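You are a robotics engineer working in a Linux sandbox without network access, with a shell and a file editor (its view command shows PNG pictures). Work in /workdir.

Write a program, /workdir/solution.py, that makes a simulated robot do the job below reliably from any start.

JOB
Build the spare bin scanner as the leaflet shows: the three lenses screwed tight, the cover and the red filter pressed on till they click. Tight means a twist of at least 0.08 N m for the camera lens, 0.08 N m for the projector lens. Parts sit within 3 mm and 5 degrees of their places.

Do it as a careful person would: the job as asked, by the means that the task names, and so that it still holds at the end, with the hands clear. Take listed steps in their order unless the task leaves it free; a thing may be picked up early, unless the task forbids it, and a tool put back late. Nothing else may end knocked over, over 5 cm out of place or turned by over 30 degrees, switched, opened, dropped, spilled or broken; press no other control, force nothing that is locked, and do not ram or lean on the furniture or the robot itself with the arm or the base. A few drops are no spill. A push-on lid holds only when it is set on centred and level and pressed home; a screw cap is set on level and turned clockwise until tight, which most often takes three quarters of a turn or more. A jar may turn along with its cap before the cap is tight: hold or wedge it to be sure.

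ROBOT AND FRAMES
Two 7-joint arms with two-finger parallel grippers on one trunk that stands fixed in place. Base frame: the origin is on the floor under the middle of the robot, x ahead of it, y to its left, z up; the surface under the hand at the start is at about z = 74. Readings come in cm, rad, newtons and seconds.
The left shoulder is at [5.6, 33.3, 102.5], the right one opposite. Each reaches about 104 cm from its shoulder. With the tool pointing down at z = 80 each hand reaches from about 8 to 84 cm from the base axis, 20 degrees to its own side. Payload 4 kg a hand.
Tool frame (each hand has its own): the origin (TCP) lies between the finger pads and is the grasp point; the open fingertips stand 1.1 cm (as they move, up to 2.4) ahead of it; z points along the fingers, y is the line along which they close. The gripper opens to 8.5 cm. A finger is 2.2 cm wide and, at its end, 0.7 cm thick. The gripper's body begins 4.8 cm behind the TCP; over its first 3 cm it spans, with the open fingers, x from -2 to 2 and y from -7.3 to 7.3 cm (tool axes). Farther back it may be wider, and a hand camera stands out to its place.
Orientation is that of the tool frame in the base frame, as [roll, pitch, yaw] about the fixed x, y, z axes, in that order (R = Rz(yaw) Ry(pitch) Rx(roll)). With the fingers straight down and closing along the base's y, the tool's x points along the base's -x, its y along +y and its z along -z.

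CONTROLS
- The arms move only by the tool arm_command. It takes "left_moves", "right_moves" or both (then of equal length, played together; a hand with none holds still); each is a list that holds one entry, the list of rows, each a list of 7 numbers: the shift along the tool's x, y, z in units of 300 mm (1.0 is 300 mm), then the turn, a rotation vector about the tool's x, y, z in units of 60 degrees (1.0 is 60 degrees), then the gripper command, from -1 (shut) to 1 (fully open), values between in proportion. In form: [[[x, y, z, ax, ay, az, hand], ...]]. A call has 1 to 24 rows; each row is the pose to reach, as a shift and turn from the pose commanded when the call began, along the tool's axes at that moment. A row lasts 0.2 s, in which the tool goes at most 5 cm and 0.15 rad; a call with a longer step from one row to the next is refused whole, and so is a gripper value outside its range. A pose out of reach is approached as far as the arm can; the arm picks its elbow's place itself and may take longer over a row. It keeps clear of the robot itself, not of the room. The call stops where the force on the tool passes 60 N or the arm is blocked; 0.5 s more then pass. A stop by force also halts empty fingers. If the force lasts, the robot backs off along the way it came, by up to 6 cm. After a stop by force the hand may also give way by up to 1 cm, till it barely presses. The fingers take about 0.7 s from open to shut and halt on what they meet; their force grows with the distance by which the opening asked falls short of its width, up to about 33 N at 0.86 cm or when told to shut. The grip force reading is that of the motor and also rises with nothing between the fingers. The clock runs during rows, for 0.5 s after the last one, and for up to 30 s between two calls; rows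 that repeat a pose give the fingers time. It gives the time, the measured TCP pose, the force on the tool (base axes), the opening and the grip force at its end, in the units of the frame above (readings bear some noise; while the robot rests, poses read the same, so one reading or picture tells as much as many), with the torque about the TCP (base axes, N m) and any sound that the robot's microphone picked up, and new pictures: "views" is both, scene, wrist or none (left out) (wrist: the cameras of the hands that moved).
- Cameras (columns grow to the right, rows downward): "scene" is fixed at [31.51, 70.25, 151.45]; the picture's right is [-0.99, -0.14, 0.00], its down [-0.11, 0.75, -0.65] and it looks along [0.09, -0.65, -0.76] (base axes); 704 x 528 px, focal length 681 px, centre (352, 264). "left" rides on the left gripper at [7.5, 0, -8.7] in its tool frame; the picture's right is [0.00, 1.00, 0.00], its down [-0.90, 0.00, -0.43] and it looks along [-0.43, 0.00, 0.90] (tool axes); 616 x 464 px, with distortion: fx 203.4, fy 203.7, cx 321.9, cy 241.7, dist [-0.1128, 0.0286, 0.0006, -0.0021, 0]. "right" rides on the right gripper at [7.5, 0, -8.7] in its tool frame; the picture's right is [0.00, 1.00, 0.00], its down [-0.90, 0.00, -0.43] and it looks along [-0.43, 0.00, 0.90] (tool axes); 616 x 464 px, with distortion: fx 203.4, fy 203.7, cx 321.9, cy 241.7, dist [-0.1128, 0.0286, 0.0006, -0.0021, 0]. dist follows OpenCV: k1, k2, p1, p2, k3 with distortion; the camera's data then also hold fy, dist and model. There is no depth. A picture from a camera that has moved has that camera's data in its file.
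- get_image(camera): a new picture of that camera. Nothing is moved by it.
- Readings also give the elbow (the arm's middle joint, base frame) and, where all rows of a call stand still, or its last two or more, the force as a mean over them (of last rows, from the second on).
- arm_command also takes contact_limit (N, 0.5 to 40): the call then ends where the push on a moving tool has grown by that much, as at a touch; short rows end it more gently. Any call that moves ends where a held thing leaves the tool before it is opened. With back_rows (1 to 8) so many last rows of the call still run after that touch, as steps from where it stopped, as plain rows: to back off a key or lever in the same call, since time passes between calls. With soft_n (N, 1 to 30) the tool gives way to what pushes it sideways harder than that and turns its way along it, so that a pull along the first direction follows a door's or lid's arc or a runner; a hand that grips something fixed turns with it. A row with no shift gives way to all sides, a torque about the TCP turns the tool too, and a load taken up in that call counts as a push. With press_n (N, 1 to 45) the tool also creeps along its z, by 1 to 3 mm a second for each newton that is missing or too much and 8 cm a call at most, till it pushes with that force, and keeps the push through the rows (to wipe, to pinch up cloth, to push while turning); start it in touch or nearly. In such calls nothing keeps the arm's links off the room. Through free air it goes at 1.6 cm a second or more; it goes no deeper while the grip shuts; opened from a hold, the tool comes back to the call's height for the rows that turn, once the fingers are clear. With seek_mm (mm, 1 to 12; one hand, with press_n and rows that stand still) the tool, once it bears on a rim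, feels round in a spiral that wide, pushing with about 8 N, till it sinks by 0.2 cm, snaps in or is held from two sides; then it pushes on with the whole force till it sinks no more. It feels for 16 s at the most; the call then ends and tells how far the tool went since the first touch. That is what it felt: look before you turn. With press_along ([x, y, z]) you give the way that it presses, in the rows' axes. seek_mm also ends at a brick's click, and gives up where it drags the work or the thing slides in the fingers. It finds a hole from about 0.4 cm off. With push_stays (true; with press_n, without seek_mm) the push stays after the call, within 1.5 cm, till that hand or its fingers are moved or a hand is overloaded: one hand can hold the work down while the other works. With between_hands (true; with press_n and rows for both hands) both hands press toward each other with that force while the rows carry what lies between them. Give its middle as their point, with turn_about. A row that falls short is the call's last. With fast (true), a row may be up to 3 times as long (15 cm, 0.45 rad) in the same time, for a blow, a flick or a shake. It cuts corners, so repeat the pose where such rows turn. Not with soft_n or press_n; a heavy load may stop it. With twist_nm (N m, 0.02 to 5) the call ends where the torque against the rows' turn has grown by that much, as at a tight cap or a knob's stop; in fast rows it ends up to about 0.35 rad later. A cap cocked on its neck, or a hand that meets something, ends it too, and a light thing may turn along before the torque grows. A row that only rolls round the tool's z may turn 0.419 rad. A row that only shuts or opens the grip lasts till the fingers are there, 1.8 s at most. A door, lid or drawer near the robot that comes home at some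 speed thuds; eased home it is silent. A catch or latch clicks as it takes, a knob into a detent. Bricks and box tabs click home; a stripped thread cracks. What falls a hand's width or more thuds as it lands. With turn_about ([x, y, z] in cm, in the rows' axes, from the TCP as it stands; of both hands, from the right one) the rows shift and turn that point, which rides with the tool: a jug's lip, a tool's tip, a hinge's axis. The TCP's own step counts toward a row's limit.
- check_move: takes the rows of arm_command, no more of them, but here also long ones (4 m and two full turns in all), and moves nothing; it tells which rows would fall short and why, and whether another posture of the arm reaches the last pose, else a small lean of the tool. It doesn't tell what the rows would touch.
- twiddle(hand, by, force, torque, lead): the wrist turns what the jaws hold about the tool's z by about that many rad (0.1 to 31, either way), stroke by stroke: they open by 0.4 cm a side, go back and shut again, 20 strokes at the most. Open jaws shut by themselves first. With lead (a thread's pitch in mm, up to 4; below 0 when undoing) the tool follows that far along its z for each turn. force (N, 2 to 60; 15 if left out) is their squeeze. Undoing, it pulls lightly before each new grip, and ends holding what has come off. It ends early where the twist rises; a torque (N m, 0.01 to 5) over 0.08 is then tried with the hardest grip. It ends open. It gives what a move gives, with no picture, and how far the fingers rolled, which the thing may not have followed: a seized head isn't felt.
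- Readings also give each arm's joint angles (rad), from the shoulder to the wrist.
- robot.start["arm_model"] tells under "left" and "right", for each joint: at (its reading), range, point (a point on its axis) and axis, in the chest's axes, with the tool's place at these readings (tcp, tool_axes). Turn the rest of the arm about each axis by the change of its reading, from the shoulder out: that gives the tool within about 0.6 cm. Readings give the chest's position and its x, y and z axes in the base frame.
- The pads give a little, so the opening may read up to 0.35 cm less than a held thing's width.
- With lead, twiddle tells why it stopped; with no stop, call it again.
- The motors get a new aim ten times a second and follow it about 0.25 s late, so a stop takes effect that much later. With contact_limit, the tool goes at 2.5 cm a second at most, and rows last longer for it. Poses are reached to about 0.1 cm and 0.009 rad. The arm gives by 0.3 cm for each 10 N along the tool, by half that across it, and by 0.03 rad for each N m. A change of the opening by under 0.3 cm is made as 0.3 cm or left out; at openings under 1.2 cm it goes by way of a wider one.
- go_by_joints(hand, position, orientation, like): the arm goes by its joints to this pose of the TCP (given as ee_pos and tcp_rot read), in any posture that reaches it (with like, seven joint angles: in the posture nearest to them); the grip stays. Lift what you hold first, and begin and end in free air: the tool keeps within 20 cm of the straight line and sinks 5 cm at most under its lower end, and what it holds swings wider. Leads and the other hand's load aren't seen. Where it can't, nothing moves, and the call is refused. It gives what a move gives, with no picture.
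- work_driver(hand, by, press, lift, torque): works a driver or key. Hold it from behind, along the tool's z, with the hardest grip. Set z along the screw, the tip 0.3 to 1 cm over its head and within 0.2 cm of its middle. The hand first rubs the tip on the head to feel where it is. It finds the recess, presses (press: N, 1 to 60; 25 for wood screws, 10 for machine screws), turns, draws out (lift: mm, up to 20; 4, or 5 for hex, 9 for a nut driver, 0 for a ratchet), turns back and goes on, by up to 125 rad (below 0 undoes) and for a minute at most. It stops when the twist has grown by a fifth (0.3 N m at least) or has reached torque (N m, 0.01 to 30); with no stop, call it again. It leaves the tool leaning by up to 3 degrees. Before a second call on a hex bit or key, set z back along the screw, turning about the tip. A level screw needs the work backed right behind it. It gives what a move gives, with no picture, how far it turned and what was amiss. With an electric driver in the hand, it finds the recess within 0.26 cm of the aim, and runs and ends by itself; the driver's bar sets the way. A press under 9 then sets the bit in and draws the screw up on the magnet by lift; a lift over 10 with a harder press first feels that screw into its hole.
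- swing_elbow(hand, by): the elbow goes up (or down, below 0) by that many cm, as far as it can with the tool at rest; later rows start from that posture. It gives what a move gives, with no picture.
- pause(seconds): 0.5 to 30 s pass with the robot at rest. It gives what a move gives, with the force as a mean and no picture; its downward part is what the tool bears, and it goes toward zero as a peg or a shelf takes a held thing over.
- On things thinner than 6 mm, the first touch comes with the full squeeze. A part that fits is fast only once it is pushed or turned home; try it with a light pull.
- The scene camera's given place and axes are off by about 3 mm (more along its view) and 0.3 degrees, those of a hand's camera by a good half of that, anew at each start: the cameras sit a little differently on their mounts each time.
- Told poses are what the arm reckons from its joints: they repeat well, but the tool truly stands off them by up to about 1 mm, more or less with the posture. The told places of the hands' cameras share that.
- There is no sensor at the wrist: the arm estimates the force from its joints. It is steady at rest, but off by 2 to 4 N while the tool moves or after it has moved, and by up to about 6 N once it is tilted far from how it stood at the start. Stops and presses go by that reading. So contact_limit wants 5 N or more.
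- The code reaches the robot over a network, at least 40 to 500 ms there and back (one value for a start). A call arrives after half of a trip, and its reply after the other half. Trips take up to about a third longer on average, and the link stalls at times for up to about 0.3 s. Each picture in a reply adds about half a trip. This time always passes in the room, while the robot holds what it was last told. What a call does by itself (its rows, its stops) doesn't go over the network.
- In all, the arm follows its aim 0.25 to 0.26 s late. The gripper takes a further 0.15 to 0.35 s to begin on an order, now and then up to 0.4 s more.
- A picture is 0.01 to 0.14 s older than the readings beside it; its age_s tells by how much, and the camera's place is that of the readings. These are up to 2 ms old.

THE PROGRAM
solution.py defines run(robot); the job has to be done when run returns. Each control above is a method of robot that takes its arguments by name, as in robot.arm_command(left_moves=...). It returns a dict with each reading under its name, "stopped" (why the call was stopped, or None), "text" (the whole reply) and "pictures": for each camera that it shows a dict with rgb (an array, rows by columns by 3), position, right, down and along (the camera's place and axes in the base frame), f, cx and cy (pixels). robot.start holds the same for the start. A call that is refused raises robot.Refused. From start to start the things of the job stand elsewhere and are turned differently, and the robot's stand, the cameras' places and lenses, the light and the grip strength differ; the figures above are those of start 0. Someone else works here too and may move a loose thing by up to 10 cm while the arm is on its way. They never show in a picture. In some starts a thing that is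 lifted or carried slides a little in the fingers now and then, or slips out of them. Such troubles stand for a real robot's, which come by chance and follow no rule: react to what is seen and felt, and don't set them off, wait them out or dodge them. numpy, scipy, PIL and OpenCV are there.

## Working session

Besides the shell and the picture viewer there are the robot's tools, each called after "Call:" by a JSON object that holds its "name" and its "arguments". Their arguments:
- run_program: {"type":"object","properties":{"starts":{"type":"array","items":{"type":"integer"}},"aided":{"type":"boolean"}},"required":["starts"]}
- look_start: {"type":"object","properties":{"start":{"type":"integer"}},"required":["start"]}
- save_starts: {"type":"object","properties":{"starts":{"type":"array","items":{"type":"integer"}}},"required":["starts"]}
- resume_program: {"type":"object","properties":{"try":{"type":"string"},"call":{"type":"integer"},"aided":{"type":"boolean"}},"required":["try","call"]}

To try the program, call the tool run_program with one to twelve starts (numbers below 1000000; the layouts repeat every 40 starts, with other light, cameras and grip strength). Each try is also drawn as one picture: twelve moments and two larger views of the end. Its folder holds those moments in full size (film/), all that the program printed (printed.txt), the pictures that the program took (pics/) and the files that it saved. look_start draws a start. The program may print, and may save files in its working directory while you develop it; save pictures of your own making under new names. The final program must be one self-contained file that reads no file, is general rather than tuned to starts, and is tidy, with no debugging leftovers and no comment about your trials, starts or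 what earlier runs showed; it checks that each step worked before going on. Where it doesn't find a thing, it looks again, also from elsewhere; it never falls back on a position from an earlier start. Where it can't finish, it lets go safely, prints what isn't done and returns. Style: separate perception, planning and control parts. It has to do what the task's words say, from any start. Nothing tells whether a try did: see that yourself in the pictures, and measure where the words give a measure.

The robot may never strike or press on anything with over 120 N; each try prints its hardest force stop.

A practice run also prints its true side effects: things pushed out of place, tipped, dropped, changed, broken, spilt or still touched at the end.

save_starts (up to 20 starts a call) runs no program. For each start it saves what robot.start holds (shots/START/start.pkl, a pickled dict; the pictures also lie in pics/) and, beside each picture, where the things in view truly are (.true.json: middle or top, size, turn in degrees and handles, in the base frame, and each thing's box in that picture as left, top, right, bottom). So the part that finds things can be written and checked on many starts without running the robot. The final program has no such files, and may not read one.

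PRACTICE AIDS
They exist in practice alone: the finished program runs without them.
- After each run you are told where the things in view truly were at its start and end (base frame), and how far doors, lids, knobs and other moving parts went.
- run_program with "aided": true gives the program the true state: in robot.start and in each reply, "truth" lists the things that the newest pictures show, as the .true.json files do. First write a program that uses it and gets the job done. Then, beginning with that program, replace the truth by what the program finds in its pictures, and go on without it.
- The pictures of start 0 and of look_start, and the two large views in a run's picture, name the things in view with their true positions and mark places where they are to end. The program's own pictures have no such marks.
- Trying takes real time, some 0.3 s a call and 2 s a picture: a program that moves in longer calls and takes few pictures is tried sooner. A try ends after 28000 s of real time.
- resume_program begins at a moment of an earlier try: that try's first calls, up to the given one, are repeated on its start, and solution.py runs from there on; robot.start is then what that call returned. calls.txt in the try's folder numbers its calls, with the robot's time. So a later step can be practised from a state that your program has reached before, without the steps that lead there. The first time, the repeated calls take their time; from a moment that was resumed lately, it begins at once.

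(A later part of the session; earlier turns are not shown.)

```bash
cd /workdir; wc -l src/*.py tools/*.py; cat src/10_geometry.py src/20_shapes.py
```

```text
  120 src/10_geometry.py
  275 src/20_shapes.py
  275 src/30_views.py
  132 src/40_search.py
  180 src/45_parts.py
  151 src/50_reach.py
  232 src/55_grasps.py
   58 tools/base.py
   23 tools/cam.py
   16 tools/data.py
   12 tools/dump.py
   18 tools/dump2.py
   12 tools/e1.py
   21 tools/e2.py
   58 tools/e3.py
   19 tools/e4.py
  125 tools/e5.py
   91 tools/e6.py
   35 tools/guard.py
   46 tools/lib.py
    1 tools/modes.py
   15 tools/mont.py
 1915 total
"""Builds the spare bin scanner as its leaflet shows.

Parts of this file: geometry, shapes, perception, planning, control, the job.
Lengths are in cm, angles in rad; a pose is a 4 x 4 matrix in the base frame.
"""
import copy
import itertools
from dataclasses import dataclass, field, replace
from functools import cached_property, lru_cache

import cv2
import numpy as np
from scipy.spatial.transform import Rotation

cv2.setNumThreads(1)

# ======================================================================
# Geometry
# ======================================================================

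UP = np.array([0.0, 0.0, 1.0])
DEG = np.pi / 180


def pose(at=(0, 0, 0), turn=(0, 0, 0)):
    """Pose from a place and a rotation vector; both may be stacks."""
    at, turn = np.broadcast_arrays(np.asarray(at, float), np.asarray(turn, float))
    out = np.zeros(at.shape[:-1] + (4, 4))
    out[..., :3, :3] = Rotation.from_rotvec(turn.reshape(-1, 3).copy()).as_matrix().reshape(at.shape + (3,))
    out[..., :3, 3] = at
    out[..., 3, 3] = 1
    return out


def flat_pose(x, y, z, yaw):
    return pose((x, y, z), (0, 0, yaw))


def inverse(T):
    return np.linalg.inv(T)


def apply(T, points):
    return np.asarray(points, float) @ np.swapaxes(T[..., :3, :3], -1, -2) + (
        T[..., None, :3, 3] if T.ndim > 2 else T[:3, 3])


def shifted(T, by):
    out = T.copy()
    out[..., :3, 3] += by
    return out


def turned(T, turn, about=None):
    """T turned by a rotation vector (base axes) about a point, by default its own origin."""
    about = T[..., :3, 3] if about is None else np.asarray(about, float)
    return pose(about, turn) @ pose(-about) @ T


def rotation_vector(R):
    return Rotation.from_matrix(R).as_rotvec()


def turn_between(A, B):
    """Rotation vector (base axes) that takes the axes of A to those of B."""
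    return rotation_vector(B[..., :3, :3] @ np.swapaxes(A[..., :3, :3], -1, -2))


def yaw_of(T):
    return np.arctan2(T[..., 1, 0], T[..., 0, 0])


def tilt_of(T):
    return np.arccos(np.clip(T[..., 2, 2], -1, 1))


def length(v):
    return np.sqrt(np.sum(np.square(v), axis=-1))


def unit(v):
    return v / (length(v)[..., None] + 1e-9)


def distance(A, B):
    return length(A[..., :3, 3] - B[..., :3, 3])


def wrap(angle, period=2 * np.pi):
    return (angle + period / 2) % period - period / 2


def ramp(x, zero, one):
    return np.clip((x - zero) / (one - zero), 0, 1)


def turn_onto(a, b):
    """Shortest rotation vector that takes the direction a to b."""
    axis = np.cross(a, b)
    if length(axis) < 1e-6:
        axis = np.cross(a, (0.3, 0.5, 0.8))
    return unit(axis) * np.arccos(np.clip(a @ b, -1, 1))


def levelled(T):
    return turned(T, turn_onto(T[:3, 2], UP))


def lattice(lo, hi, step):
    """Points that fill a box, its faces included."""
    ticks = [np.linspace(a, b, int(np.ceil((b - a) / step - 1e-6)) + 1) for a, b in zip(lo, hi)]
    return np.stack(np.meshgrid(*ticks, indexing='ij'), -1).reshape(-1, len(ticks))


def box_clearance(points, lo, hi):
    """Distance of points from a box; below zero inside it."""
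    out = np.maximum(np.asarray(lo) - points, points - np.asarray(hi))
    return length(np.maximum(out, 0)) + np.minimum(out.max(-1), 0)


# ======================================================================
# Shapes: what the things look like, each in its own frame (z up from its foot)
# ======================================================================

class Shape:
    """Solids (boxes, upright drums) with the edges and coloured patches that a camera sees."""

    def __init__(self, name, step, symmetry=1, colour=None):
        self.name, self.step, self.colour = name, step, colour
        self.symmetry = symmetry                # like places round its z; 0 for a round thing
        self.boxes, self.drums = [], []
        self.edges = np.zeros((0, 8))           # point, direction, length, weight
        self.flanks = np.zeros((0, 3))          # radius, height, length: outlines of the drums
        self.patches = np.zeros((0, 7))         # point, normal, +1 if it has the thing's colour or -1
        self.textures = np.zeros((0, 7))        # point, normal, +1 if the surface is plain there or -1 if ribbed

    def line(self, a, b, weight=1.0):
        a, b = np.array(a, float), np.array(b, float)
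        n = max(1, round(length(b - a) / self.step))
        rows = [[*(a + (b - a) * (i + 0.5) / n), *unit(b - a), length(b - a) / n, weight] for i in range(n)]
        self.edges = np.vstack([self.edges, rows])
        return self

    def rectangle(self, x, y, half_x, half_y, z, weight=1.0):
        corners = [(x + i * half_x, y + j * half_y, z) for i, j in ((-1, -1), (1, -1), (1, 1), (-1, 1))]
        for a, b in zip(corners, corners[1:] + corners[:1]):
            self.line(a, b, weight)
        return self

    def circle(self, radius, z, x=0.0, weight=1.0):
        n = 4 * max(3, round(np.pi * radius / self.step / 2))
        rows = [[x + radius * np.cos(a), radius * np.sin(a), z, -np.sin(a), np.cos(a), 0, 2 * np.pi * radius / n, weight]
                for a in 2 * np.pi * (np.arange(n) + 0.5) / n]
        self.edges = np.vstack([self.edges, rows])
        return self

    def solid(self, lo, hi):
        self.boxes.append((np.array(lo, float), np.array(hi, float)))
        return self

    def block(self, half_x, half_y, z0, z1, foot=1.0):
        self.solid((-half_x, -half_y, z0), (half_x, half_y, z1)).rectangle(0, 0, half_x, half_y, z1)
        if foot:
            self.rectangle(0, 0, half_x, half_y, z0, foot)
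            for x, y in itertools.product((-half_x, half_x), (-half_y, half_y)):
                self.line((x, y, z0), (x, y, z1))
        return self

    def drum(self, radius, z0, z1, foot=1.0):
        self.drums.append((radius, z0, z1))
        n = max(1, round((z1 - z0) / self.step * 1.5))
        self.flanks = np.vstack([self.flanks, [[radius, z0 + (z1 - z0) * (i + 0.5) / n, (z1 - z0) / n] for i in range(n)]])
        return self.circle(radius, z1).circle(radius, z0, weight=foot)

    def _samples(self, points, sign):
        points = np.array(list(points), float)
        steps = 0.02 * np.eye(3)
        normals = unit(self.clearance(points[:, None] + steps) - self.clearance(points[:, None] - steps))
        return np.c_[points, normals, np.full(len(points), sign)]

    def paint(self, points, sign=1):
        self.patches = np.vstack([self.patches, self._samples(points, sign)])
        return self

    def plain(self, points, sign=1):
        self.textures = np.vstack([self.textures, self._samples(points, sign)])
        return self

    def hulls(self):
        """The corners of each solid."""
        round_ = [[(r * np.cos(a), r * np.sin(a), z) for a in np.arange(16) * np.pi / 8 for z in (z0, z1)]
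                  for r, z0, z1 in self.drums]
        return [np.array(list(itertools.product(*zip(lo, hi)))) for lo, hi in self.boxes] + [np.array(h) for h in round_]

    @cached_property
    def corners(self):
        return np.vstack(self.hulls())

    @cached_property
    def size(self):
        return np.ptp(self.corners, axis=0)

    @cached_property
    def middle(self):
        return self.corners.min(0) + self.size / 2

    @cached_property
    def skin(self):
        """Points spread over the surface."""
        blocks = [lattice(lo, hi, 0.7) for lo, hi in self.boxes]
        rings = [(r * np.cos(a), r * np.sin(a), z) for r, z0, z1 in self.drums
                 for a in np.arange(16) * np.pi / 8 for z in lattice([z0], [z1], 0.7)[:, 0]]
        points = np.vstack(blocks + [np.reshape(rings, (-1, 3))])
        return points[self.clearance(points) > -0.01]

    def clearance(self, points):
        """Distance of points (own frame) from the solids."""
        each = [box_clearance(points, lo, hi) for lo, hi in self.boxes]
        if self.drums:
            section = np.stack([length(points[..., :2]), points[..., 2]], -1)
            each += [box_clearance(section, (-r, z0), (r, z1)) for r, z0, z1 in self.drums]
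        return np.min(each, axis=0)

    def hides(self, points, eye, skin=0.04):
        """Which points (own frame) the solids hide from an eye."""
        ray = eye - points
        ray = np.where(np.abs(ray) < 1e-6, 1e-6, ray)
        hidden = np.zeros(ray.shape[:-1], bool)
        for lo, hi in self.boxes:
            a, b = (lo + skin - points) / ray, (hi - skin - points) / ray
            near, far = np.minimum(a, b), np.maximum(a, b)
            enter = np.maximum(np.maximum(near[..., 0], near[..., 1]), near[..., 2])
            leave = np.minimum(np.minimum(far[..., 0], far[..., 1]), far[..., 2])
            hidden |= leave > np.maximum(enter, 0)
        x, y, z = points[..., 0], points[..., 1], points[..., 2]
        run = ray[..., 0] ** 2 + ray[..., 1] ** 2
        closest = -(x * ray[..., 0] + y * ray[..., 1]) / run
        for radius, z0, z1 in self.drums:
            reach = np.sqrt(np.maximum(closest ** 2 - (x * x + y * y - (radius - skin) ** 2) / run, 0))
            a, b = (z0 + skin - z) / ray[..., 2], (z1 - skin - z) / ray[..., 2]
            enter = np.maximum(closest - reach, np.minimum(a, b))
            hidden |= np.minimum(closest + reach, np.maximum(a, b)) > np.maximum(enter, 0)
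        return hidden

    def outline(self, eyes):
        """Edge points, directions, lengths and weights as seen from each of a stack of eyes."""
        rows = np.broadcast_to(self.edges, (len(eyes),) + self.edges.shape)
        if self.drums:
            radius, z, size = np.tile(self.flanks, (2, 1)).T
            side = np.repeat((1, -1), len(self.flanks))
            away = length(eyes[:, :2])[:, None]
            angle = np.arctan2(eyes[:, 1], eyes[:, 0])[:, None] + side * np.arccos(np.minimum(radius / (away + 1e-6), 1))
            flanks = np.broadcast_arrays(radius * np.cos(angle), radius * np.sin(angle), z, 0, 0, 1, size, away > radius)
            rows = np.concatenate([rows, np.stack(flanks, -1)], axis=1)
        rows = rows.astype(np.float32)
        return rows[..., :3], rows[..., 3:6], rows[..., 6], rows[..., 7] * ~self.hides(rows[..., :3], eyes[:, None])


@dataclass(eq=False)
class Thing:
    shape: Shape
    pose: np.ndarray
    share: float = 1.0                          # how much of its shape the pictures bore out

    @property
    def middle(self):
        return apply(self.pose, self.shape.middle)

    def clearance(self, points):
        return self.shape.clearance(apply(inverse(self.pose), points))


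def face_points(half_x, half_y, z0, z1, inset=0.4):
    """A few points on each face of a block."""
    xs, ys, zs = (-half_x + inset, half_x - inset), (-half_y + inset, half_y - inset), (z0 + inset, z1 - inset)
    return [p for axes in (((-half_x, half_x), ys, zs), (xs, (-half_y, half_y), zs), (xs, ys, (z0, z1)))
            for p in itertools.product(*axes)]


def ring_points(radius, *heights):
    return [(radius * np.cos(a), radius * np.sin(a), z) for a in np.arange(10) * np.pi / 5 for z in heights]


def module_shape(name, half_x, half_y, ring, symmetry, colour):
    shape = Shape(name, 0.7, symmetry, colour).block(half_x, half_y, 0, 3.0).drum(ring, 3.0, 3.7, foot=0.5)
    shape.plain(p for inset in (0.7, 1.2) for p in face_points(half_x, half_y, 0, 3.0, inset) if p[2] < 3)
    shape.plain(ring_points(0.4, 0)[::3])
    return shape.circle(ring - 0.24, 3.7).circle(0.38, 3.05).paint(face_points(half_x, half_y, 0, 3.0, 0.35))


def heat_sink_shape():
    shape = Shape('heat sink', 0.8, 2, 'orange').block(1.2, 2.0, 0, 2.8)
    for y in (np.arange(8) - 3.5) * 0.475:
        for side in (-0.135, 0.135):
            shape.line((-1.2, y + side, 2.8), (1.2, y + side, 2.8), 0.25)
            for x in (-1.2, 1.2):
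                shape.line((x, y + side, 1.0), (x, y + side, 2.8), 0.25)
    faces = face_points(1.2, 2.0, 0, 2.8, 0.55) + face_points(1.2, 2.0, 0, 2.8, 0.95)
    shape.plain(p for p in faces if p[2] == 0 or abs(p[1]) == 2.0).plain((p for p in faces if p[2] > 1.5 and abs(p[1]) < 2), -1)
    return shape.paint(face_points(1.2, 2.0, 0, 2.8))


def card_shape(colour):
    shape = Shape(colour + ' card', 0.5, 2, colour).block(0.09, 2.0, 0, 3.0)
    return shape.paint(itertools.product((-0.09, 0.09), (-1.7, -0.6, 0.6, 1.7), (0.4, 2.75)))


SLOTS = (-7.2, 6.74)                            # the cards' slots along the chassis


def chassis_shape():
    shape = Shape('chassis', 0.8).block(15.0, 4.0, 0, 0.6, foot=0)
    shape.solid((-13.8, -2.8, 0), (13.8, 2.8, 1.6)).solid((-13.5, -2.5, 0), (13.5, 2.5, 2.2))
    for x, half_x, half_y in ((-11, 1.55, 1.55), (11, 1.55, 1.55), (-2.5, 2.3, 1.9), (2.93, 1.3, 2.1)):
        shape.rectangle(x, 0, half_x, half_y, 2.2)
    for x in SLOTS:
        shape.rectangle(x, 0, 0.2, 2.1, 2.2).rectangle(x, -3.4, 0.8, 0.4, 0.62)
    return shape


def cover_shape():
    shape = Shape('cover', 0.7, colour='dark').block(13.8, 2.8, 0, 3.0, foot=0.3)
    shape.paint(lattice((-13, -2.1, 3.0), (13, 2.1, 3.0), 4.2))
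    return shape.circle(1.3, 3.0, -11).circle(1.3, 3.0, 11).circle(1.45, 3.0, -2.5)


def scanner_shape():
    """The chassis with its cover on."""
    shape = Shape('scanner', 0.7).block(15.0, 4.0, 0, 0.6, foot=0).solid((-13.8, -2.8, 0), (13.8, 2.8, 4.6))
    for x in SLOTS:
        shape.rectangle(x, -3.4, 0.8, 0.4, 0.62)
    return shape.rectangle(0, 0, 13.8, 2.8, 4.6).circle(1.3, 4.6, -11).circle(1.3, 4.6, 11).circle(1.45, 4.6, -2.5)


def board_shape():
    """The kit board with its card rack and its strip for the lenses."""
    shape = Shape('kit board', 1.5).block(31.0, 16.5, 0, 1.0, foot=0)
    shape.solid((-28.2, -7.0, 0), (-26.2, 9.0, 2.1)).rectangle(-27.2, 1.0, 1.0, 8.0, 2.1)
    return shape.solid((19.3, -5.7, 0), (22.7, 13.3, 1.4)).rectangle(21.0, 3.8, 1.7, 9.5, 1.4, 0.5)


def basket_shape():
    shape = Shape('basket', 1.2, 2).solid((-12.5, -16.0, 0), (12.5, 16.0, 7.0)).solid((-11.5, -13.0, 0), (11.5, 13.0, 9.5))
    for side in (-1, 1):
        shape.line((12.3 * side, -14, 7.0), (12.3 * side, 14, 7.0)).line((-10.5, 15.7 * side, 7.0), (10.5, 15.7 * side, 7.0))
    return shape


CAMERA_MODULE = module_shape('camera module', 1.45, 1.45, 1.2, 4, 'orange').paint(ring_points(1.08, 3.7), -1)
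PROJECTOR_MODULE = module_shape('projector module', 2.2, 1.8, 1.32, 2, 'pale')
HEAT_SINK = heat_sink_shape()
GREEN_CARD, BLUE_CARD = card_shape('green'), card_shape('blue')
CAMERA_LENS = (Shape('camera lens', 0.6, 0, 'black').drum(0.8, 0, 0.45, foot=0.6).drum(1.47, 0.45, 3.3)
               .circle(1.05, 3.3, weight=0.7).circle(1.49, 1.2, weight=0.7).circle(1.49, 1.4, weight=0.7)
               .paint(ring_points(1.47, 2.0, 2.9) + ring_points(1.25, 3.3)).paint(ring_points(0.8, 0.15), -1))
PROJECTOR_LENS = (Shape('projector lens', 0.6, 0, 'silver').drum(0.9, 0, 0.45, foot=0.6).drum(1.68, 0.45, 3.3)
                  .drum(1.4, 3.3, 3.9, foot=0.5).circle(0.98, 3.9)
                  .paint(ring_points(1.68, 1.0, 2.8) + ring_points(1.2, 3.9)))
FILTER = (Shape('filter', 0.6, 0, 'red').drum(1.73, 0, 1.3).circle(1.3, 1.3)
          .paint(ring_points(1.73, 0.6) + ring_points(1.55, 0, 1.3)))
CHASSIS, COVER, SCANNER = chassis_shape(), cover_shape(), scanner_shape()
BOARD, BASKET = board_shape(), basket_shape()
LEAFLET = Shape('leaflet', 2.0).solid((-21.5, 0, 0), (21.5, 10.0, 30.0))
LEAFLET_LEAN = pose(turn=(-27 * DEG, 0, 0))             # about its foot edge

TABLE_TOP, BOARD_TOP = 74.0, 75.0


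# The gripper, in its tool frame.

FULL_OPENING = 8.5


def fingertip(opening):
    """How far the fingertips stand ahead of the TCP."""
    swing = 0.656 - (FULL_OPENING - opening) / 11.42
    return 1.1 + 5.3 * (np.sqrt(1 - swing ** 2) - 0.755)


def finger_boxes(opening):
    half, tip = opening / 2, fingertip(opening)
    one = [((-1.1, half, tip - 3.8), (1.1, half + 0.75, tip)),
           ((-1.35, half + 0.7, tip - 3.8), (1.35, half + 1.45, tip - 1.7)),
           ((-1.95, half + 0.2, tip - 5.8), (1.95, half + 2.2, tip - 3.7)),
           ((-1.95, half + 1.0, tip - 6.5), (1.95, half + 3.1, tip - 4.6)),
           ((-1.95, 0.6, -9.0), (1.95, max(half + 3.1, 6.2), tip - 6.4))]
    return one + [((lo[0], -hi[1], lo[2]), (hi[0], -lo[1], hi[2])) for lo, hi in one]


HAND_BOXES = [((-3.2, -4.3, -14.0), (3.2, 4.3, -6.2)),          # body
              ((-4.7, -4.7, -34.0), (4.7, 4.7, -12.5)),         # wrist
              ((3.0, -2.5, -13.5), (10.5, 2.5, -7.6)),          # camera
              ((4.0, -5.0, -22.0), (9.0, 5.0, -13.5))]          # housing behind it
```

```bash
cd /workdir; cat src/30_views.py src/40_search.py
```

```text
# ======================================================================
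# Perception: pictures
# ======================================================================

def sample(image, uv):
    """Bilinear values of an image at pixel places; zero outside it."""
    flat = uv.reshape(-1, 2).astype(np.float32)
    padded = np.concatenate([flat, np.zeros((-len(flat) % 512, 2), np.float32)]).reshape(-1, 512, 2)
    values = cv2.remap(image, padded, None, cv2.INTER_LINEAR).reshape((-1,) + image.shape[2:])
    return values[:len(flat)].reshape(uv.shape[:-1] + image.shape[2:])


@dataclass
class Camera:
    """What has been learnt about a hand's camera."""
    mount: np.ndarray = field(default_factory=pose)         # correction of its told pose
    grey: np.ndarray = field(default_factory=lambda: np.float32([135, 135, 135]))


class View:
    """A hand camera's picture, with the place of the camera and of the tool that carries it."""

    def __init__(self, picture, tool, opening, source):
        self.rgb, self.tool, self.opening = picture['rgb'], tool, opening
        self.focal = np.array([picture['f'], picture.get('fy', picture['f'])], np.float32)
        self.centre = np.array([picture['cx'], picture['cy']], np.float32)
        self.lens = [float(k) for k in picture.get('dist', np.zeros(5))]
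        self.told = pose(picture['position'])
        self.told[:3, :3] = Rotation.from_matrix(np.array([picture[k] for k in ('right', 'down', 'along')]).T).as_matrix()
        self.source = source
        self.clear = self._clear_of_fingers()
        self.screens = []                       # things that may stand in the way

    @property
    def camera(self):
        return self.told @ self.source.mount

    @property
    def eye(self):
        return self.camera[:3, 3]

    def pixels(self, local):
        """Pixel places of points given in the camera's axes; far outside for what it cannot see."""
        depth = np.maximum(local[..., 2], 1e-3)
        x, y = np.clip(local[..., 0] / depth, -3, 3), np.clip(local[..., 1] / depth, -3, 3)
        k1, k2, p1, p2, k3 = self.lens
        r = x * x + y * y
        radial = np.where(r < 5, 1 + r * (k1 + r * (k2 + r * k3)), 9)
        bent = np.stack([x * radial + 2 * p1 * x * y + p2 * (r + 2 * x * x),
                         y * radial + 2 * p2 * x * y + p1 * (r + 2 * y * y)], -1)
        return bent * self.focal + self.centre

    def project(self, points):
        return self.pixels(apply(inverse(self.camera), points).astype(np.float32))

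    def sees(self, points):
        points = np.asarray(points, float)
        return (sample(self.clear, self.project(points)) > 200) & ~self.screened(points)

    def blank(self, mask, hulls, margin):
        """Clears the outlines of convex solids (base frame) in a mask."""
        for corners in hulls:
            pairs = np.array(list(itertools.combinations(range(len(corners)), 2)) if len(corners) == 8 else [(0, 0)])
            between = [corners[pairs[:, 0]] * s + corners[pairs[:, 1]] * (1 - s) for s in (0.25, 0.5, 0.75)]
            outline = cv2.convexHull(np.round(self.project(np.vstack([corners] + between))).astype(np.int32))
            cv2.fillConvexPoly(mask, outline, 0)
            cv2.polylines(mask, [outline], True, 0, 2 * margin + 1)
        return mask

    def _clear_of_fingers(self):
        mask = np.zeros(self.rgb.shape[:2], np.uint8)
        mask[4:-4, 4:-4] = 255
        boxes = finger_boxes(self.opening) + [((-3.2, -4.3, -8.0), (3.2, 4.3, -6.2))]
        return self.blank(mask, [apply(self.tool, list(itertools.product(*zip(*box)))) for box in boxes], 2)

    def without(self, things):
        """A copy of this view that ignores the parts of the picture that show these things."""
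        other = copy.copy(self)
        other.clear = self.blank(self.clear.copy(), [apply(t.pose, h) for t in things for h in t.shape.hulls()], 2)
        return other

    def among(self, things):
        """A copy of this view that knows what these things hide."""
        other = copy.copy(self)
        other.screens = things
        return other

    def screened(self, points):
        hidden = np.zeros(points.shape[:-1], bool)
        for thing in self.screens:
            to_thing = inverse(thing.pose)
            hidden |= thing.shape.hides(apply(to_thing, points), apply(to_thing, self.eye), skin=0.08)
        return hidden

    def slopes(self):
        """Colour gradient tensor (xx, xy, yy), in units of the picture's grain."""
        if id(self.rgb) not in SLOPES:
            smooth = cv2.GaussianBlur(np.sqrt(self.rgb.astype(np.float32) + 20), (0, 0), 0.6)
            gx, gy = cv2.Scharr(smooth, -1, 1, 0), cv2.Scharr(smooth, -1, 0, 1)
            ones = np.ones((1, 3), np.float32)
            tensor = cv2.merge([cv2.transform(a * b, ones) for a, b in ((gx, gx), (gx, gy), (gy, gy))])
            grain = np.median(tensor[::4, ::4, 0] + tensor[::4, ::4, 2])
            SLOPES[id(self.rgb)] = (self.rgb, tensor / np.float32(grain + 4.0))
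            if len(SLOPES) > 6:
                del SLOPES[next(iter(SLOPES))]
        return SLOPES[id(self.rgb)][1]

    def plainness(self, uv):
        """How even the picture is round pixel places, from 0 to 1."""
        tensor = sample(self.slopes(), uv)
        return ramp(np.sqrt(tensor[..., 0] + tensor[..., 2]), 7.0, 2.5)

    def colours(self, uv):
        """Colours at pixel places, with the kit board's grey as (1, 1, 1)."""
        return (sample(self.rgb, uv + 0.35) / np.float32(2) + sample(self.rgb, uv - 0.35) / np.float32(2) + 4) / (self.source.grey + 4)


SLOPES = {}


def likeness(colours, name):
    """How much colours (relative to the board's grey) look like the named one, from 0 to 1."""
    r, g, b = colours[..., 0], colours[..., 1], colours[..., 2]
    light = (r + g + b) / 3
    warm, greenish = (r - b) / (r + b + 0.1), (g - (r + b) / 2) / (light + 0.05)
    yellowish = (g - b) / np.maximum(r - b, 0.05)
    plain = ramp(np.abs(warm), 0.26, 0.17) * ramp(np.abs(greenish), 0.15, 0.08)
    return {
        'orange': lambda: ramp(warm, 0.1, 0.24) * ramp(yellowish, 0.12, 0.22) * ramp(r / g, 1.03, 1.15),
        'red': lambda: ramp(warm, 0.12, 0.25) * ramp(yellowish, 0.24, 0.14),
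        'green': lambda: ramp(greenish, 0.12, 0.28) * np.maximum(ramp(light, 0.8, 0.55), ramp(greenish, 0.3, 0.45)),
        'blue': lambda: ramp(warm, -0.1, -0.22),
        'black': lambda: ramp(light, 0.7, 0.48) * ramp(np.abs(warm), 0.3, 0.2) * ramp(greenish, 0.22, 0.12),
        'paper': lambda: ramp(light, 0.95, 1.15) * ramp(np.abs(greenish), 0.12, 0.07),
        'dark': lambda: ramp(light, 1.1, 0.9) * ramp(greenish, 0.12, 0.07),
        'pale': lambda: (0.6 * ramp(light, 0.45, 0.7) + 0.4 * ramp(light, 1.05, 1.25)) * plain,
        'silver': lambda: ramp(light, 0.45, 0.8) * plain,
    }[name]()


# ======================================================================
# Perception: fitting a shape to the edges in pictures
# ======================================================================

def edge_strength(view, uv, normal):
    """How strongly the picture changes across a line through uv with this normal (0 to 1), and the raw slope."""
    xx, xy, yy = np.moveaxis(sample(view.slopes(), uv), -1, 0)
    nx, ny = normal[..., 0], normal[..., 1]
    across = xx * nx * nx + 2 * xy * nx * ny + yy * ny * ny
    slope = np.sqrt(np.maximum(across - 3 * (xx + yy - across), 0))
    return slope / (slope + 2.5), slope


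class Traces:
    """The edge points of a shape at a stack of poses, as one view shows them."""

    def __init__(self, shape, poses, view):
        to_camera = (inverse(view.camera) @ poses).astype(np.float32)
        points, along, size, weight = shape.outline(inverse(to_camera)[:, :3, 3])
        local = apply(to_camera, points).astype(np.float32)
        along = along @ np.swapaxes(to_camera[:, :3, :3], 1, 2)
        across = np.cross(unit(local), along)
        facing = length(across)
        across /= facing[..., None] + 1e-6
        self.view, self.local, self.uv = view, local, view.pixels(local)
        tangent = unit(view.pixels(local + 0.05 * along) - self.uv)
        self.normal = np.stack([-tangent[..., 1], tangent[..., 0]], -1)
        self.gain = np.sum((view.pixels(local + 0.05 * across) - self.uv) * self.normal, -1) / 0.05
        self.pull = across * self.gain[..., None]           # pixels along the normal for each cm, camera axes
        self.weight = weight * facing * size * (sample(view.clear, self.uv) > 200)
        if view.screens:
            self.weight *= ~view.screened(apply(poses, points))

    def match(self, reach):
        """Pixel offsets to the likeliest edge within reach (pixels), and the trust in each."""
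        offsets, trust = np.zeros((2,) + self.weight.shape, np.float32)
        live = self.weight > 0
        if not live.any():
            return offsets, trust
        step = max(0.7, reach / 5)
        ticks = np.arange(-np.ceil(reach / step) - 1, np.ceil(reach / step) + 2, dtype=np.float32) * step
        normal = self.normal[live][:, None]
        strength, slope = edge_strength(self.view, self.uv[live][:, None] + ticks[:, None] * normal, normal)
        peaks = (slope[:, 1:-1] >= slope[:, :-2]) & (slope[:, 1:-1] > slope[:, 2:])
        merit = peaks * strength[:, 1:-1] ** 2 * np.exp(-0.5 * (ticks[1:-1] / (0.7 * reach)) ** 2)
        rows, best = np.arange(len(merit)), merit.argmax(1)
        before, top, after = slope[rows, best], slope[rows, best + 1], slope[rows, best + 2]
        offsets[live] = ticks[best + 1] + step * np.clip(0.5 * (after - before) / (2 * top - before - after + 1e-6), -1, 1)
        trust[live] = merit[rows, best]
        return offsets, trust * self.weight / (1 + (offsets / (0.5 * reach)) ** 2)

    def support(self):
        return edge_strength(self.view, self.uv, self.normal)[0]


ANYHOW = (3.0, 3.0, 3.0, 1.0, 1.0, 1.0)             # leeway of a fit: cm along, rad about x, y, z
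STANDING = (3.0, 3.0, 0.001, 1e-4, 1e-4, 1.0)


def refine(shape, poses, views, reaches, leeway=ANYHOW, axes=np.eye(3)):
    """Moves a stack of poses so that the shape's edges fall on the pictures' edges.

    The leeway, along and about the given axes, tells how far the poses are expected to be off.
    """
    spread = np.kron(np.eye(2), axes)
    stiffness = spread @ np.diag(0.1 / np.square(leeway)) @ spread.T
    moved = np.zeros((len(poses), 6))
    for reach in reaches:
        middle = apply(poses, [shape.middle])[:, 0]
        normal = np.tile(stiffness + np.diag([0.5] * 3 + [2.0] * 3), (len(poses), 1, 1))
        pull = -moved @ stiffness
        for view in views:
            traces = Traces(shape, poses, view)
            offsets, trust = traces.match(reach)
            lever = traces.local - apply(inverse(view.camera), middle)[:, None].astype(np.float32)
            to_base = view.camera[:3, :3].T.astype(np.float32)
            rows = np.concatenate([traces.pull @ to_base, np.cross(lever, traces.pull) @ to_base], -1)
            weighted = np.swapaxes(rows * trust[..., None], 1, 2)
            normal += weighted @ rows
            pull += (weighted @ offsets[..., None])[..., 0]
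        step = np.linalg.solve(normal, pull[..., None])[..., 0]
        poses = shifted(turned(poses, step[:, 3:], middle), step[:, :3])
        moved += step
    return poses


def misfit(shape, poses, view, samples, measure):
    """The share of a shape's surface samples at which a measure on the picture is not as their sign says."""
    own, eyes = samples[:, :3], apply(inverse(poses), [view.eye])
    points = apply(poses, own)
    weight = ramp(np.sum(unit(eyes - own) * samples[:, 3:6], -1), 0.2, 0.7) * ~shape.hides(own, eyes) * view.sees(points)
    wrong = 0.5 - samples[:, 6] * (measure(view.project(points)) - 0.5)
    return np.sum(weight * wrong, 1) / (weight.sum(1) + 1.5)


def judge(shape, poses, views):
    """For a stack of poses: a score to rank them by, the share of the shape that the pictures bear out,
    and the length of edge that a picture should show."""
    score, found, sought = np.zeros((3, len(poses)))
    for view in views:
        traces = Traces(shape, poses, view)
        backed, drawn = np.sum(traces.weight * traces.support(), 1), traces.weight.sum(1)
        wrong = 0
        if shape.colour:
            wrong += misfit(shape, poses, view, shape.patches, lambda uv: likeness(view.colours(uv), shape.colour))
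        if len(shape.textures):
            wrong += 0.7 * misfit(shape, poses, view, shape.textures, view.plainness)
        score += backed - (0.35 + 0.4 * wrong) * drawn
        found += backed * (1 - 0.5 * wrong)
        sought += drawn
    return score / len(views), found / np.maximum(sought, 5.0), sought / len(views)


def calibrate(shape, T, views):
    """Finds how a camera truly sits on its hand, from its views of one standing thing; gives the thing's pose."""
    mount = views[0].source.mount
    stiffness = np.diag(0.1 / np.square([0.2] * 3 + [0.004] * 3 + [3.0, 3.0, 1.0]))
    for reach in (4, 3, 2.5, 2, 1.5, 1.5):
        normal = stiffness.copy()
        pull = -stiffness @ np.r_[mount[:3, 3], rotation_vector(mount[:3, :3]), 0, 0, 0]
        for view in views:
            traces = Traces(shape, T[None], view)
            offsets, trust = (a[0] for a in traces.match(reach))
            local, along = traces.local[0], traces.pull[0]
            to_base = view.camera[:3, :3].T
            turning = np.cross(local - apply(inverse(view.camera), T[:3, 3]), along) @ to_base
            rows = np.c_[-along, -np.cross(local, along), (along @ to_base)[:, :2], turning[:, 2]]
            normal += (rows.T * trust) @ rows
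            pull += (rows.T * trust) @ offsets
        step = np.linalg.solve(normal, pull)
        mount[:] = mount @ pose(step[:3], step[3:6])
        T = shifted(turned(T, UP * step[8]), (step[6], step[7], 0))
    return T


# ======================================================================
# Perception: searching the table
# ======================================================================

class Level:
    """A level plane, divided into cells, on which pictures are laid as if seen from above."""

    def __init__(self, middle, half, z, cell=0.3):
        xs, ys = (middle[i] + np.arange(-half[i], half[i], cell) for i in (0, 1))
        self.points, self.cell = np.stack(np.meshgrid(xs, ys, [z]), -1)[:, :, 0], cell

    def lay(self, view):
        """A view's colours in the cells, and how well it sees each."""
        uv = view.project(self.points)
        seen = cv2.erode((sample(view.clear, uv) > 200).astype(np.float32), np.ones((3, 3)))
        return view.colours(uv), seen * (20 / length(self.points - view.eye)).astype(np.float32) ** 3

    def mean(self, views, feature):
        """Mean over the views of a feature of the laid pictures; zero where none sees."""
        total, weights = 0, 1e-3
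        for view in views:
            colours, weight = self.lay(view)
            total, weights = total + np.atleast_3d(feature(colours)) * weight[..., None], weights + weight[..., None]
        return total / weights

    def smooth(self, values, width):
        return cv2.GaussianBlur(values, (0, 0), width / self.cell)

    def peaks(self, values, apart, count, least):
        """The cells of the highest values that lie some way apart."""
        values, out = values.copy(), []
        while len(out) < count and values.max() > least:
            out.append(np.unravel_index(values.argmax(), values.shape))
            cv2.circle(values, (int(out[-1][1]), int(out[-1][0])), int(apart / self.cell), least, -1)
        return out

    def sweep(self, maps, stencil, yaws, count):
        """The best flat poses of a stencil: a function of the yaw that gives points and their weights on the maps."""
        best, best_yaw = np.full(maps.shape[:2], -1e6, np.float32), np.zeros(maps.shape[:2])
        layers = [np.ascontiguousarray(layer, np.float32) for layer in np.moveaxis(maps, -1, 0)]
        for yaw in yaws:
            points, weights = stencil(yaw)
            cells = np.round(apply(flat_pose(0, 0, 0, yaw), points)[:, :2] / self.cell).astype(int)
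            reach = np.abs(cells).max(0)
            kernel = np.zeros((2 * reach[1] + 1, 2 * reach[0] + 1, len(layers)), np.float32)
            np.add.at(kernel, (cells[:, 1] + reach[1], cells[:, 0] + reach[0]), weights)
            score = sum(cv2.filter2D(layer, -1, kernel[..., i], borderType=cv2.BORDER_CONSTANT)
                        for i, layer in enumerate(layers))
            best_yaw[score > best] = yaw
            best = np.maximum(best, score)
        return [flat_pose(*self.points[cell], best_yaw[cell]) for cell in self.peaks(best, 1.5, count, 0)]


def slope_tensor(colours):
    roots = np.sqrt(colours + np.float32(0.15))
    gx, gy = cv2.Sobel(roots, -1, 1, 0), cv2.Sobel(roots, -1, 0, 1)
    return np.stack([(gx * gx).sum(-1), (gx * gy).sum(-1), (gy * gy).sum(-1)], -1)


def edge_directions(colours):
    """Edges as vectors at twice the angle of their normal, of length 0 to 1."""
    xx, xy, yy = np.moveaxis(slope_tensor(colours), -1, 0)
    return np.stack([xx - yy, 2 * xy], -1) / (xx + yy + 0.05)[..., None]


def find_flat(shape, views, middle, half, foot, height, yaws, count=3):
    """Searches a stretch of the table for a large standing thing by its edges at one height: pose and its share."""
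    edges = shape.edges[np.abs(shape.edges[:, 2] - height) < 0.01]
    margin = length(edges[:, :2]).max()
    level = Level(middle, np.add(half, margin), foot + height, 0.4)

    def stencil(yaw):
        twice = 2 * (np.arctan2(edges[:, 4], edges[:, 3]) + yaw)
        return edges[:, :3], -np.c_[np.cos(twice), np.sin(twice)]

    maps = level.smooth(level.mean(views, edge_directions), 0.3)
    poses = [shifted(T, -UP * height) for T in level.sweep(maps, stencil, yaws, 4 * count)
             if np.all(np.abs(T[:2, 3] - middle[:2]) < half)][:count]
    if not poses:
        return None, 0.0
    if shape.symmetry == 1 and np.ptp(yaws) > 2:
        poses += [turned(T, UP * np.pi) for T in poses]
    poses = refine(shape, np.array(poses), views, (6, 4, 3, 2, 1.5), STANDING)
    score, share, _ = judge(shape, poses, views)
    return poses[score.argmax()], share[score.argmax()]


def find_board(views):
    return find_flat(BOARD, views, (50, 0), (20, 25), TABLE_TOP, 1.0, np.arange(-110, -69, 1.5) * DEG)


def find_on_board(shape, views, board):
    """The chassis or the cover."""
    height = 0.6 if shape is CHASSIS else 3.0
    return find_flat(shape, views, board[:2, 3], (24, 30), BOARD_TOP, height, np.arange(0, 180, 2.5) * DEG)


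def find_basket(views, board):
    return find_flat(BASKET, views, apply(board, (-48, 19, 0))[:2], (10, 6), TABLE_TOP, 7.0,
                     yaw_of(board) + np.arange(-6, 7, 1.5) * DEG)[0]


def find_leaflet(views, board):
    """The leaflet's leaning sheet, by its foot edge: paper behind, none in front."""
    level = Level(apply(board, (0, 24, 0)), (12, 40), TABLE_TOP, 0.4)
    paper = level.mean(views, lambda colours: likeness(colours, 'paper'))
    behind, around = lattice((-20.8, 0.3, 0), (20.8, 1.5, 0), 0.6), lattice((-23, -1.2, 0), (23, -0.4, 0), 0.8)
    ends = np.vstack([lattice((x - 1, 0, 0), (x + 1, 1, 0), 0.4) for x in (-23, 23)])
    weights = np.r_[np.ones(len(behind)), -np.ones(len(around) + len(ends))][:, None]
    found = level.sweep(paper, lambda yaw: (np.vstack([behind, around, ends]), weights),
                        yaw_of(board) + np.arange(-20, 21, 1.5) * DEG, 1)
    return found[0] @ LEAFLET_LEAN if found else None


def find_cloth(views, board):
    """The folded shirt beside the board, as a block."""
    level = Level(apply(board, (48, 10, 0)), (30, 16), TABLE_TOP + 2, 0.4)
    cloth = (level.mean(views, lambda colours: likeness(colours, 'orange'))[..., 0] > 0.6).astype(np.uint8)
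    cells = level.points[cv2.morphologyEx(cloth, cv2.MORPH_OPEN, np.ones((15, 15))) > 0]
    if not len(cells):
        return None
    lo, hi = cells.min(0), cells.max(0)
    return Shape('shirt', 2.0).solid((lo[0], lo[1], TABLE_TOP), (hi[0], hi[1], TABLE_TOP + 4.0))


def board_grey(views):
    """The colour that a camera gives to the kit board, which is most of what is not green before the robot."""
    points = lattice((32, -25, BOARD_TOP), (62, 25, BOARD_TOP), 1.0)
    colours = np.vstack([sample(view.rgb, view.project(points))[view.sees(points)] for view in views]).astype(np.float32)
    return np.median(colours[colours[:, 1] < 1.09 * (colours[:, 0] + colours[:, 2]) / 2], axis=0)
```

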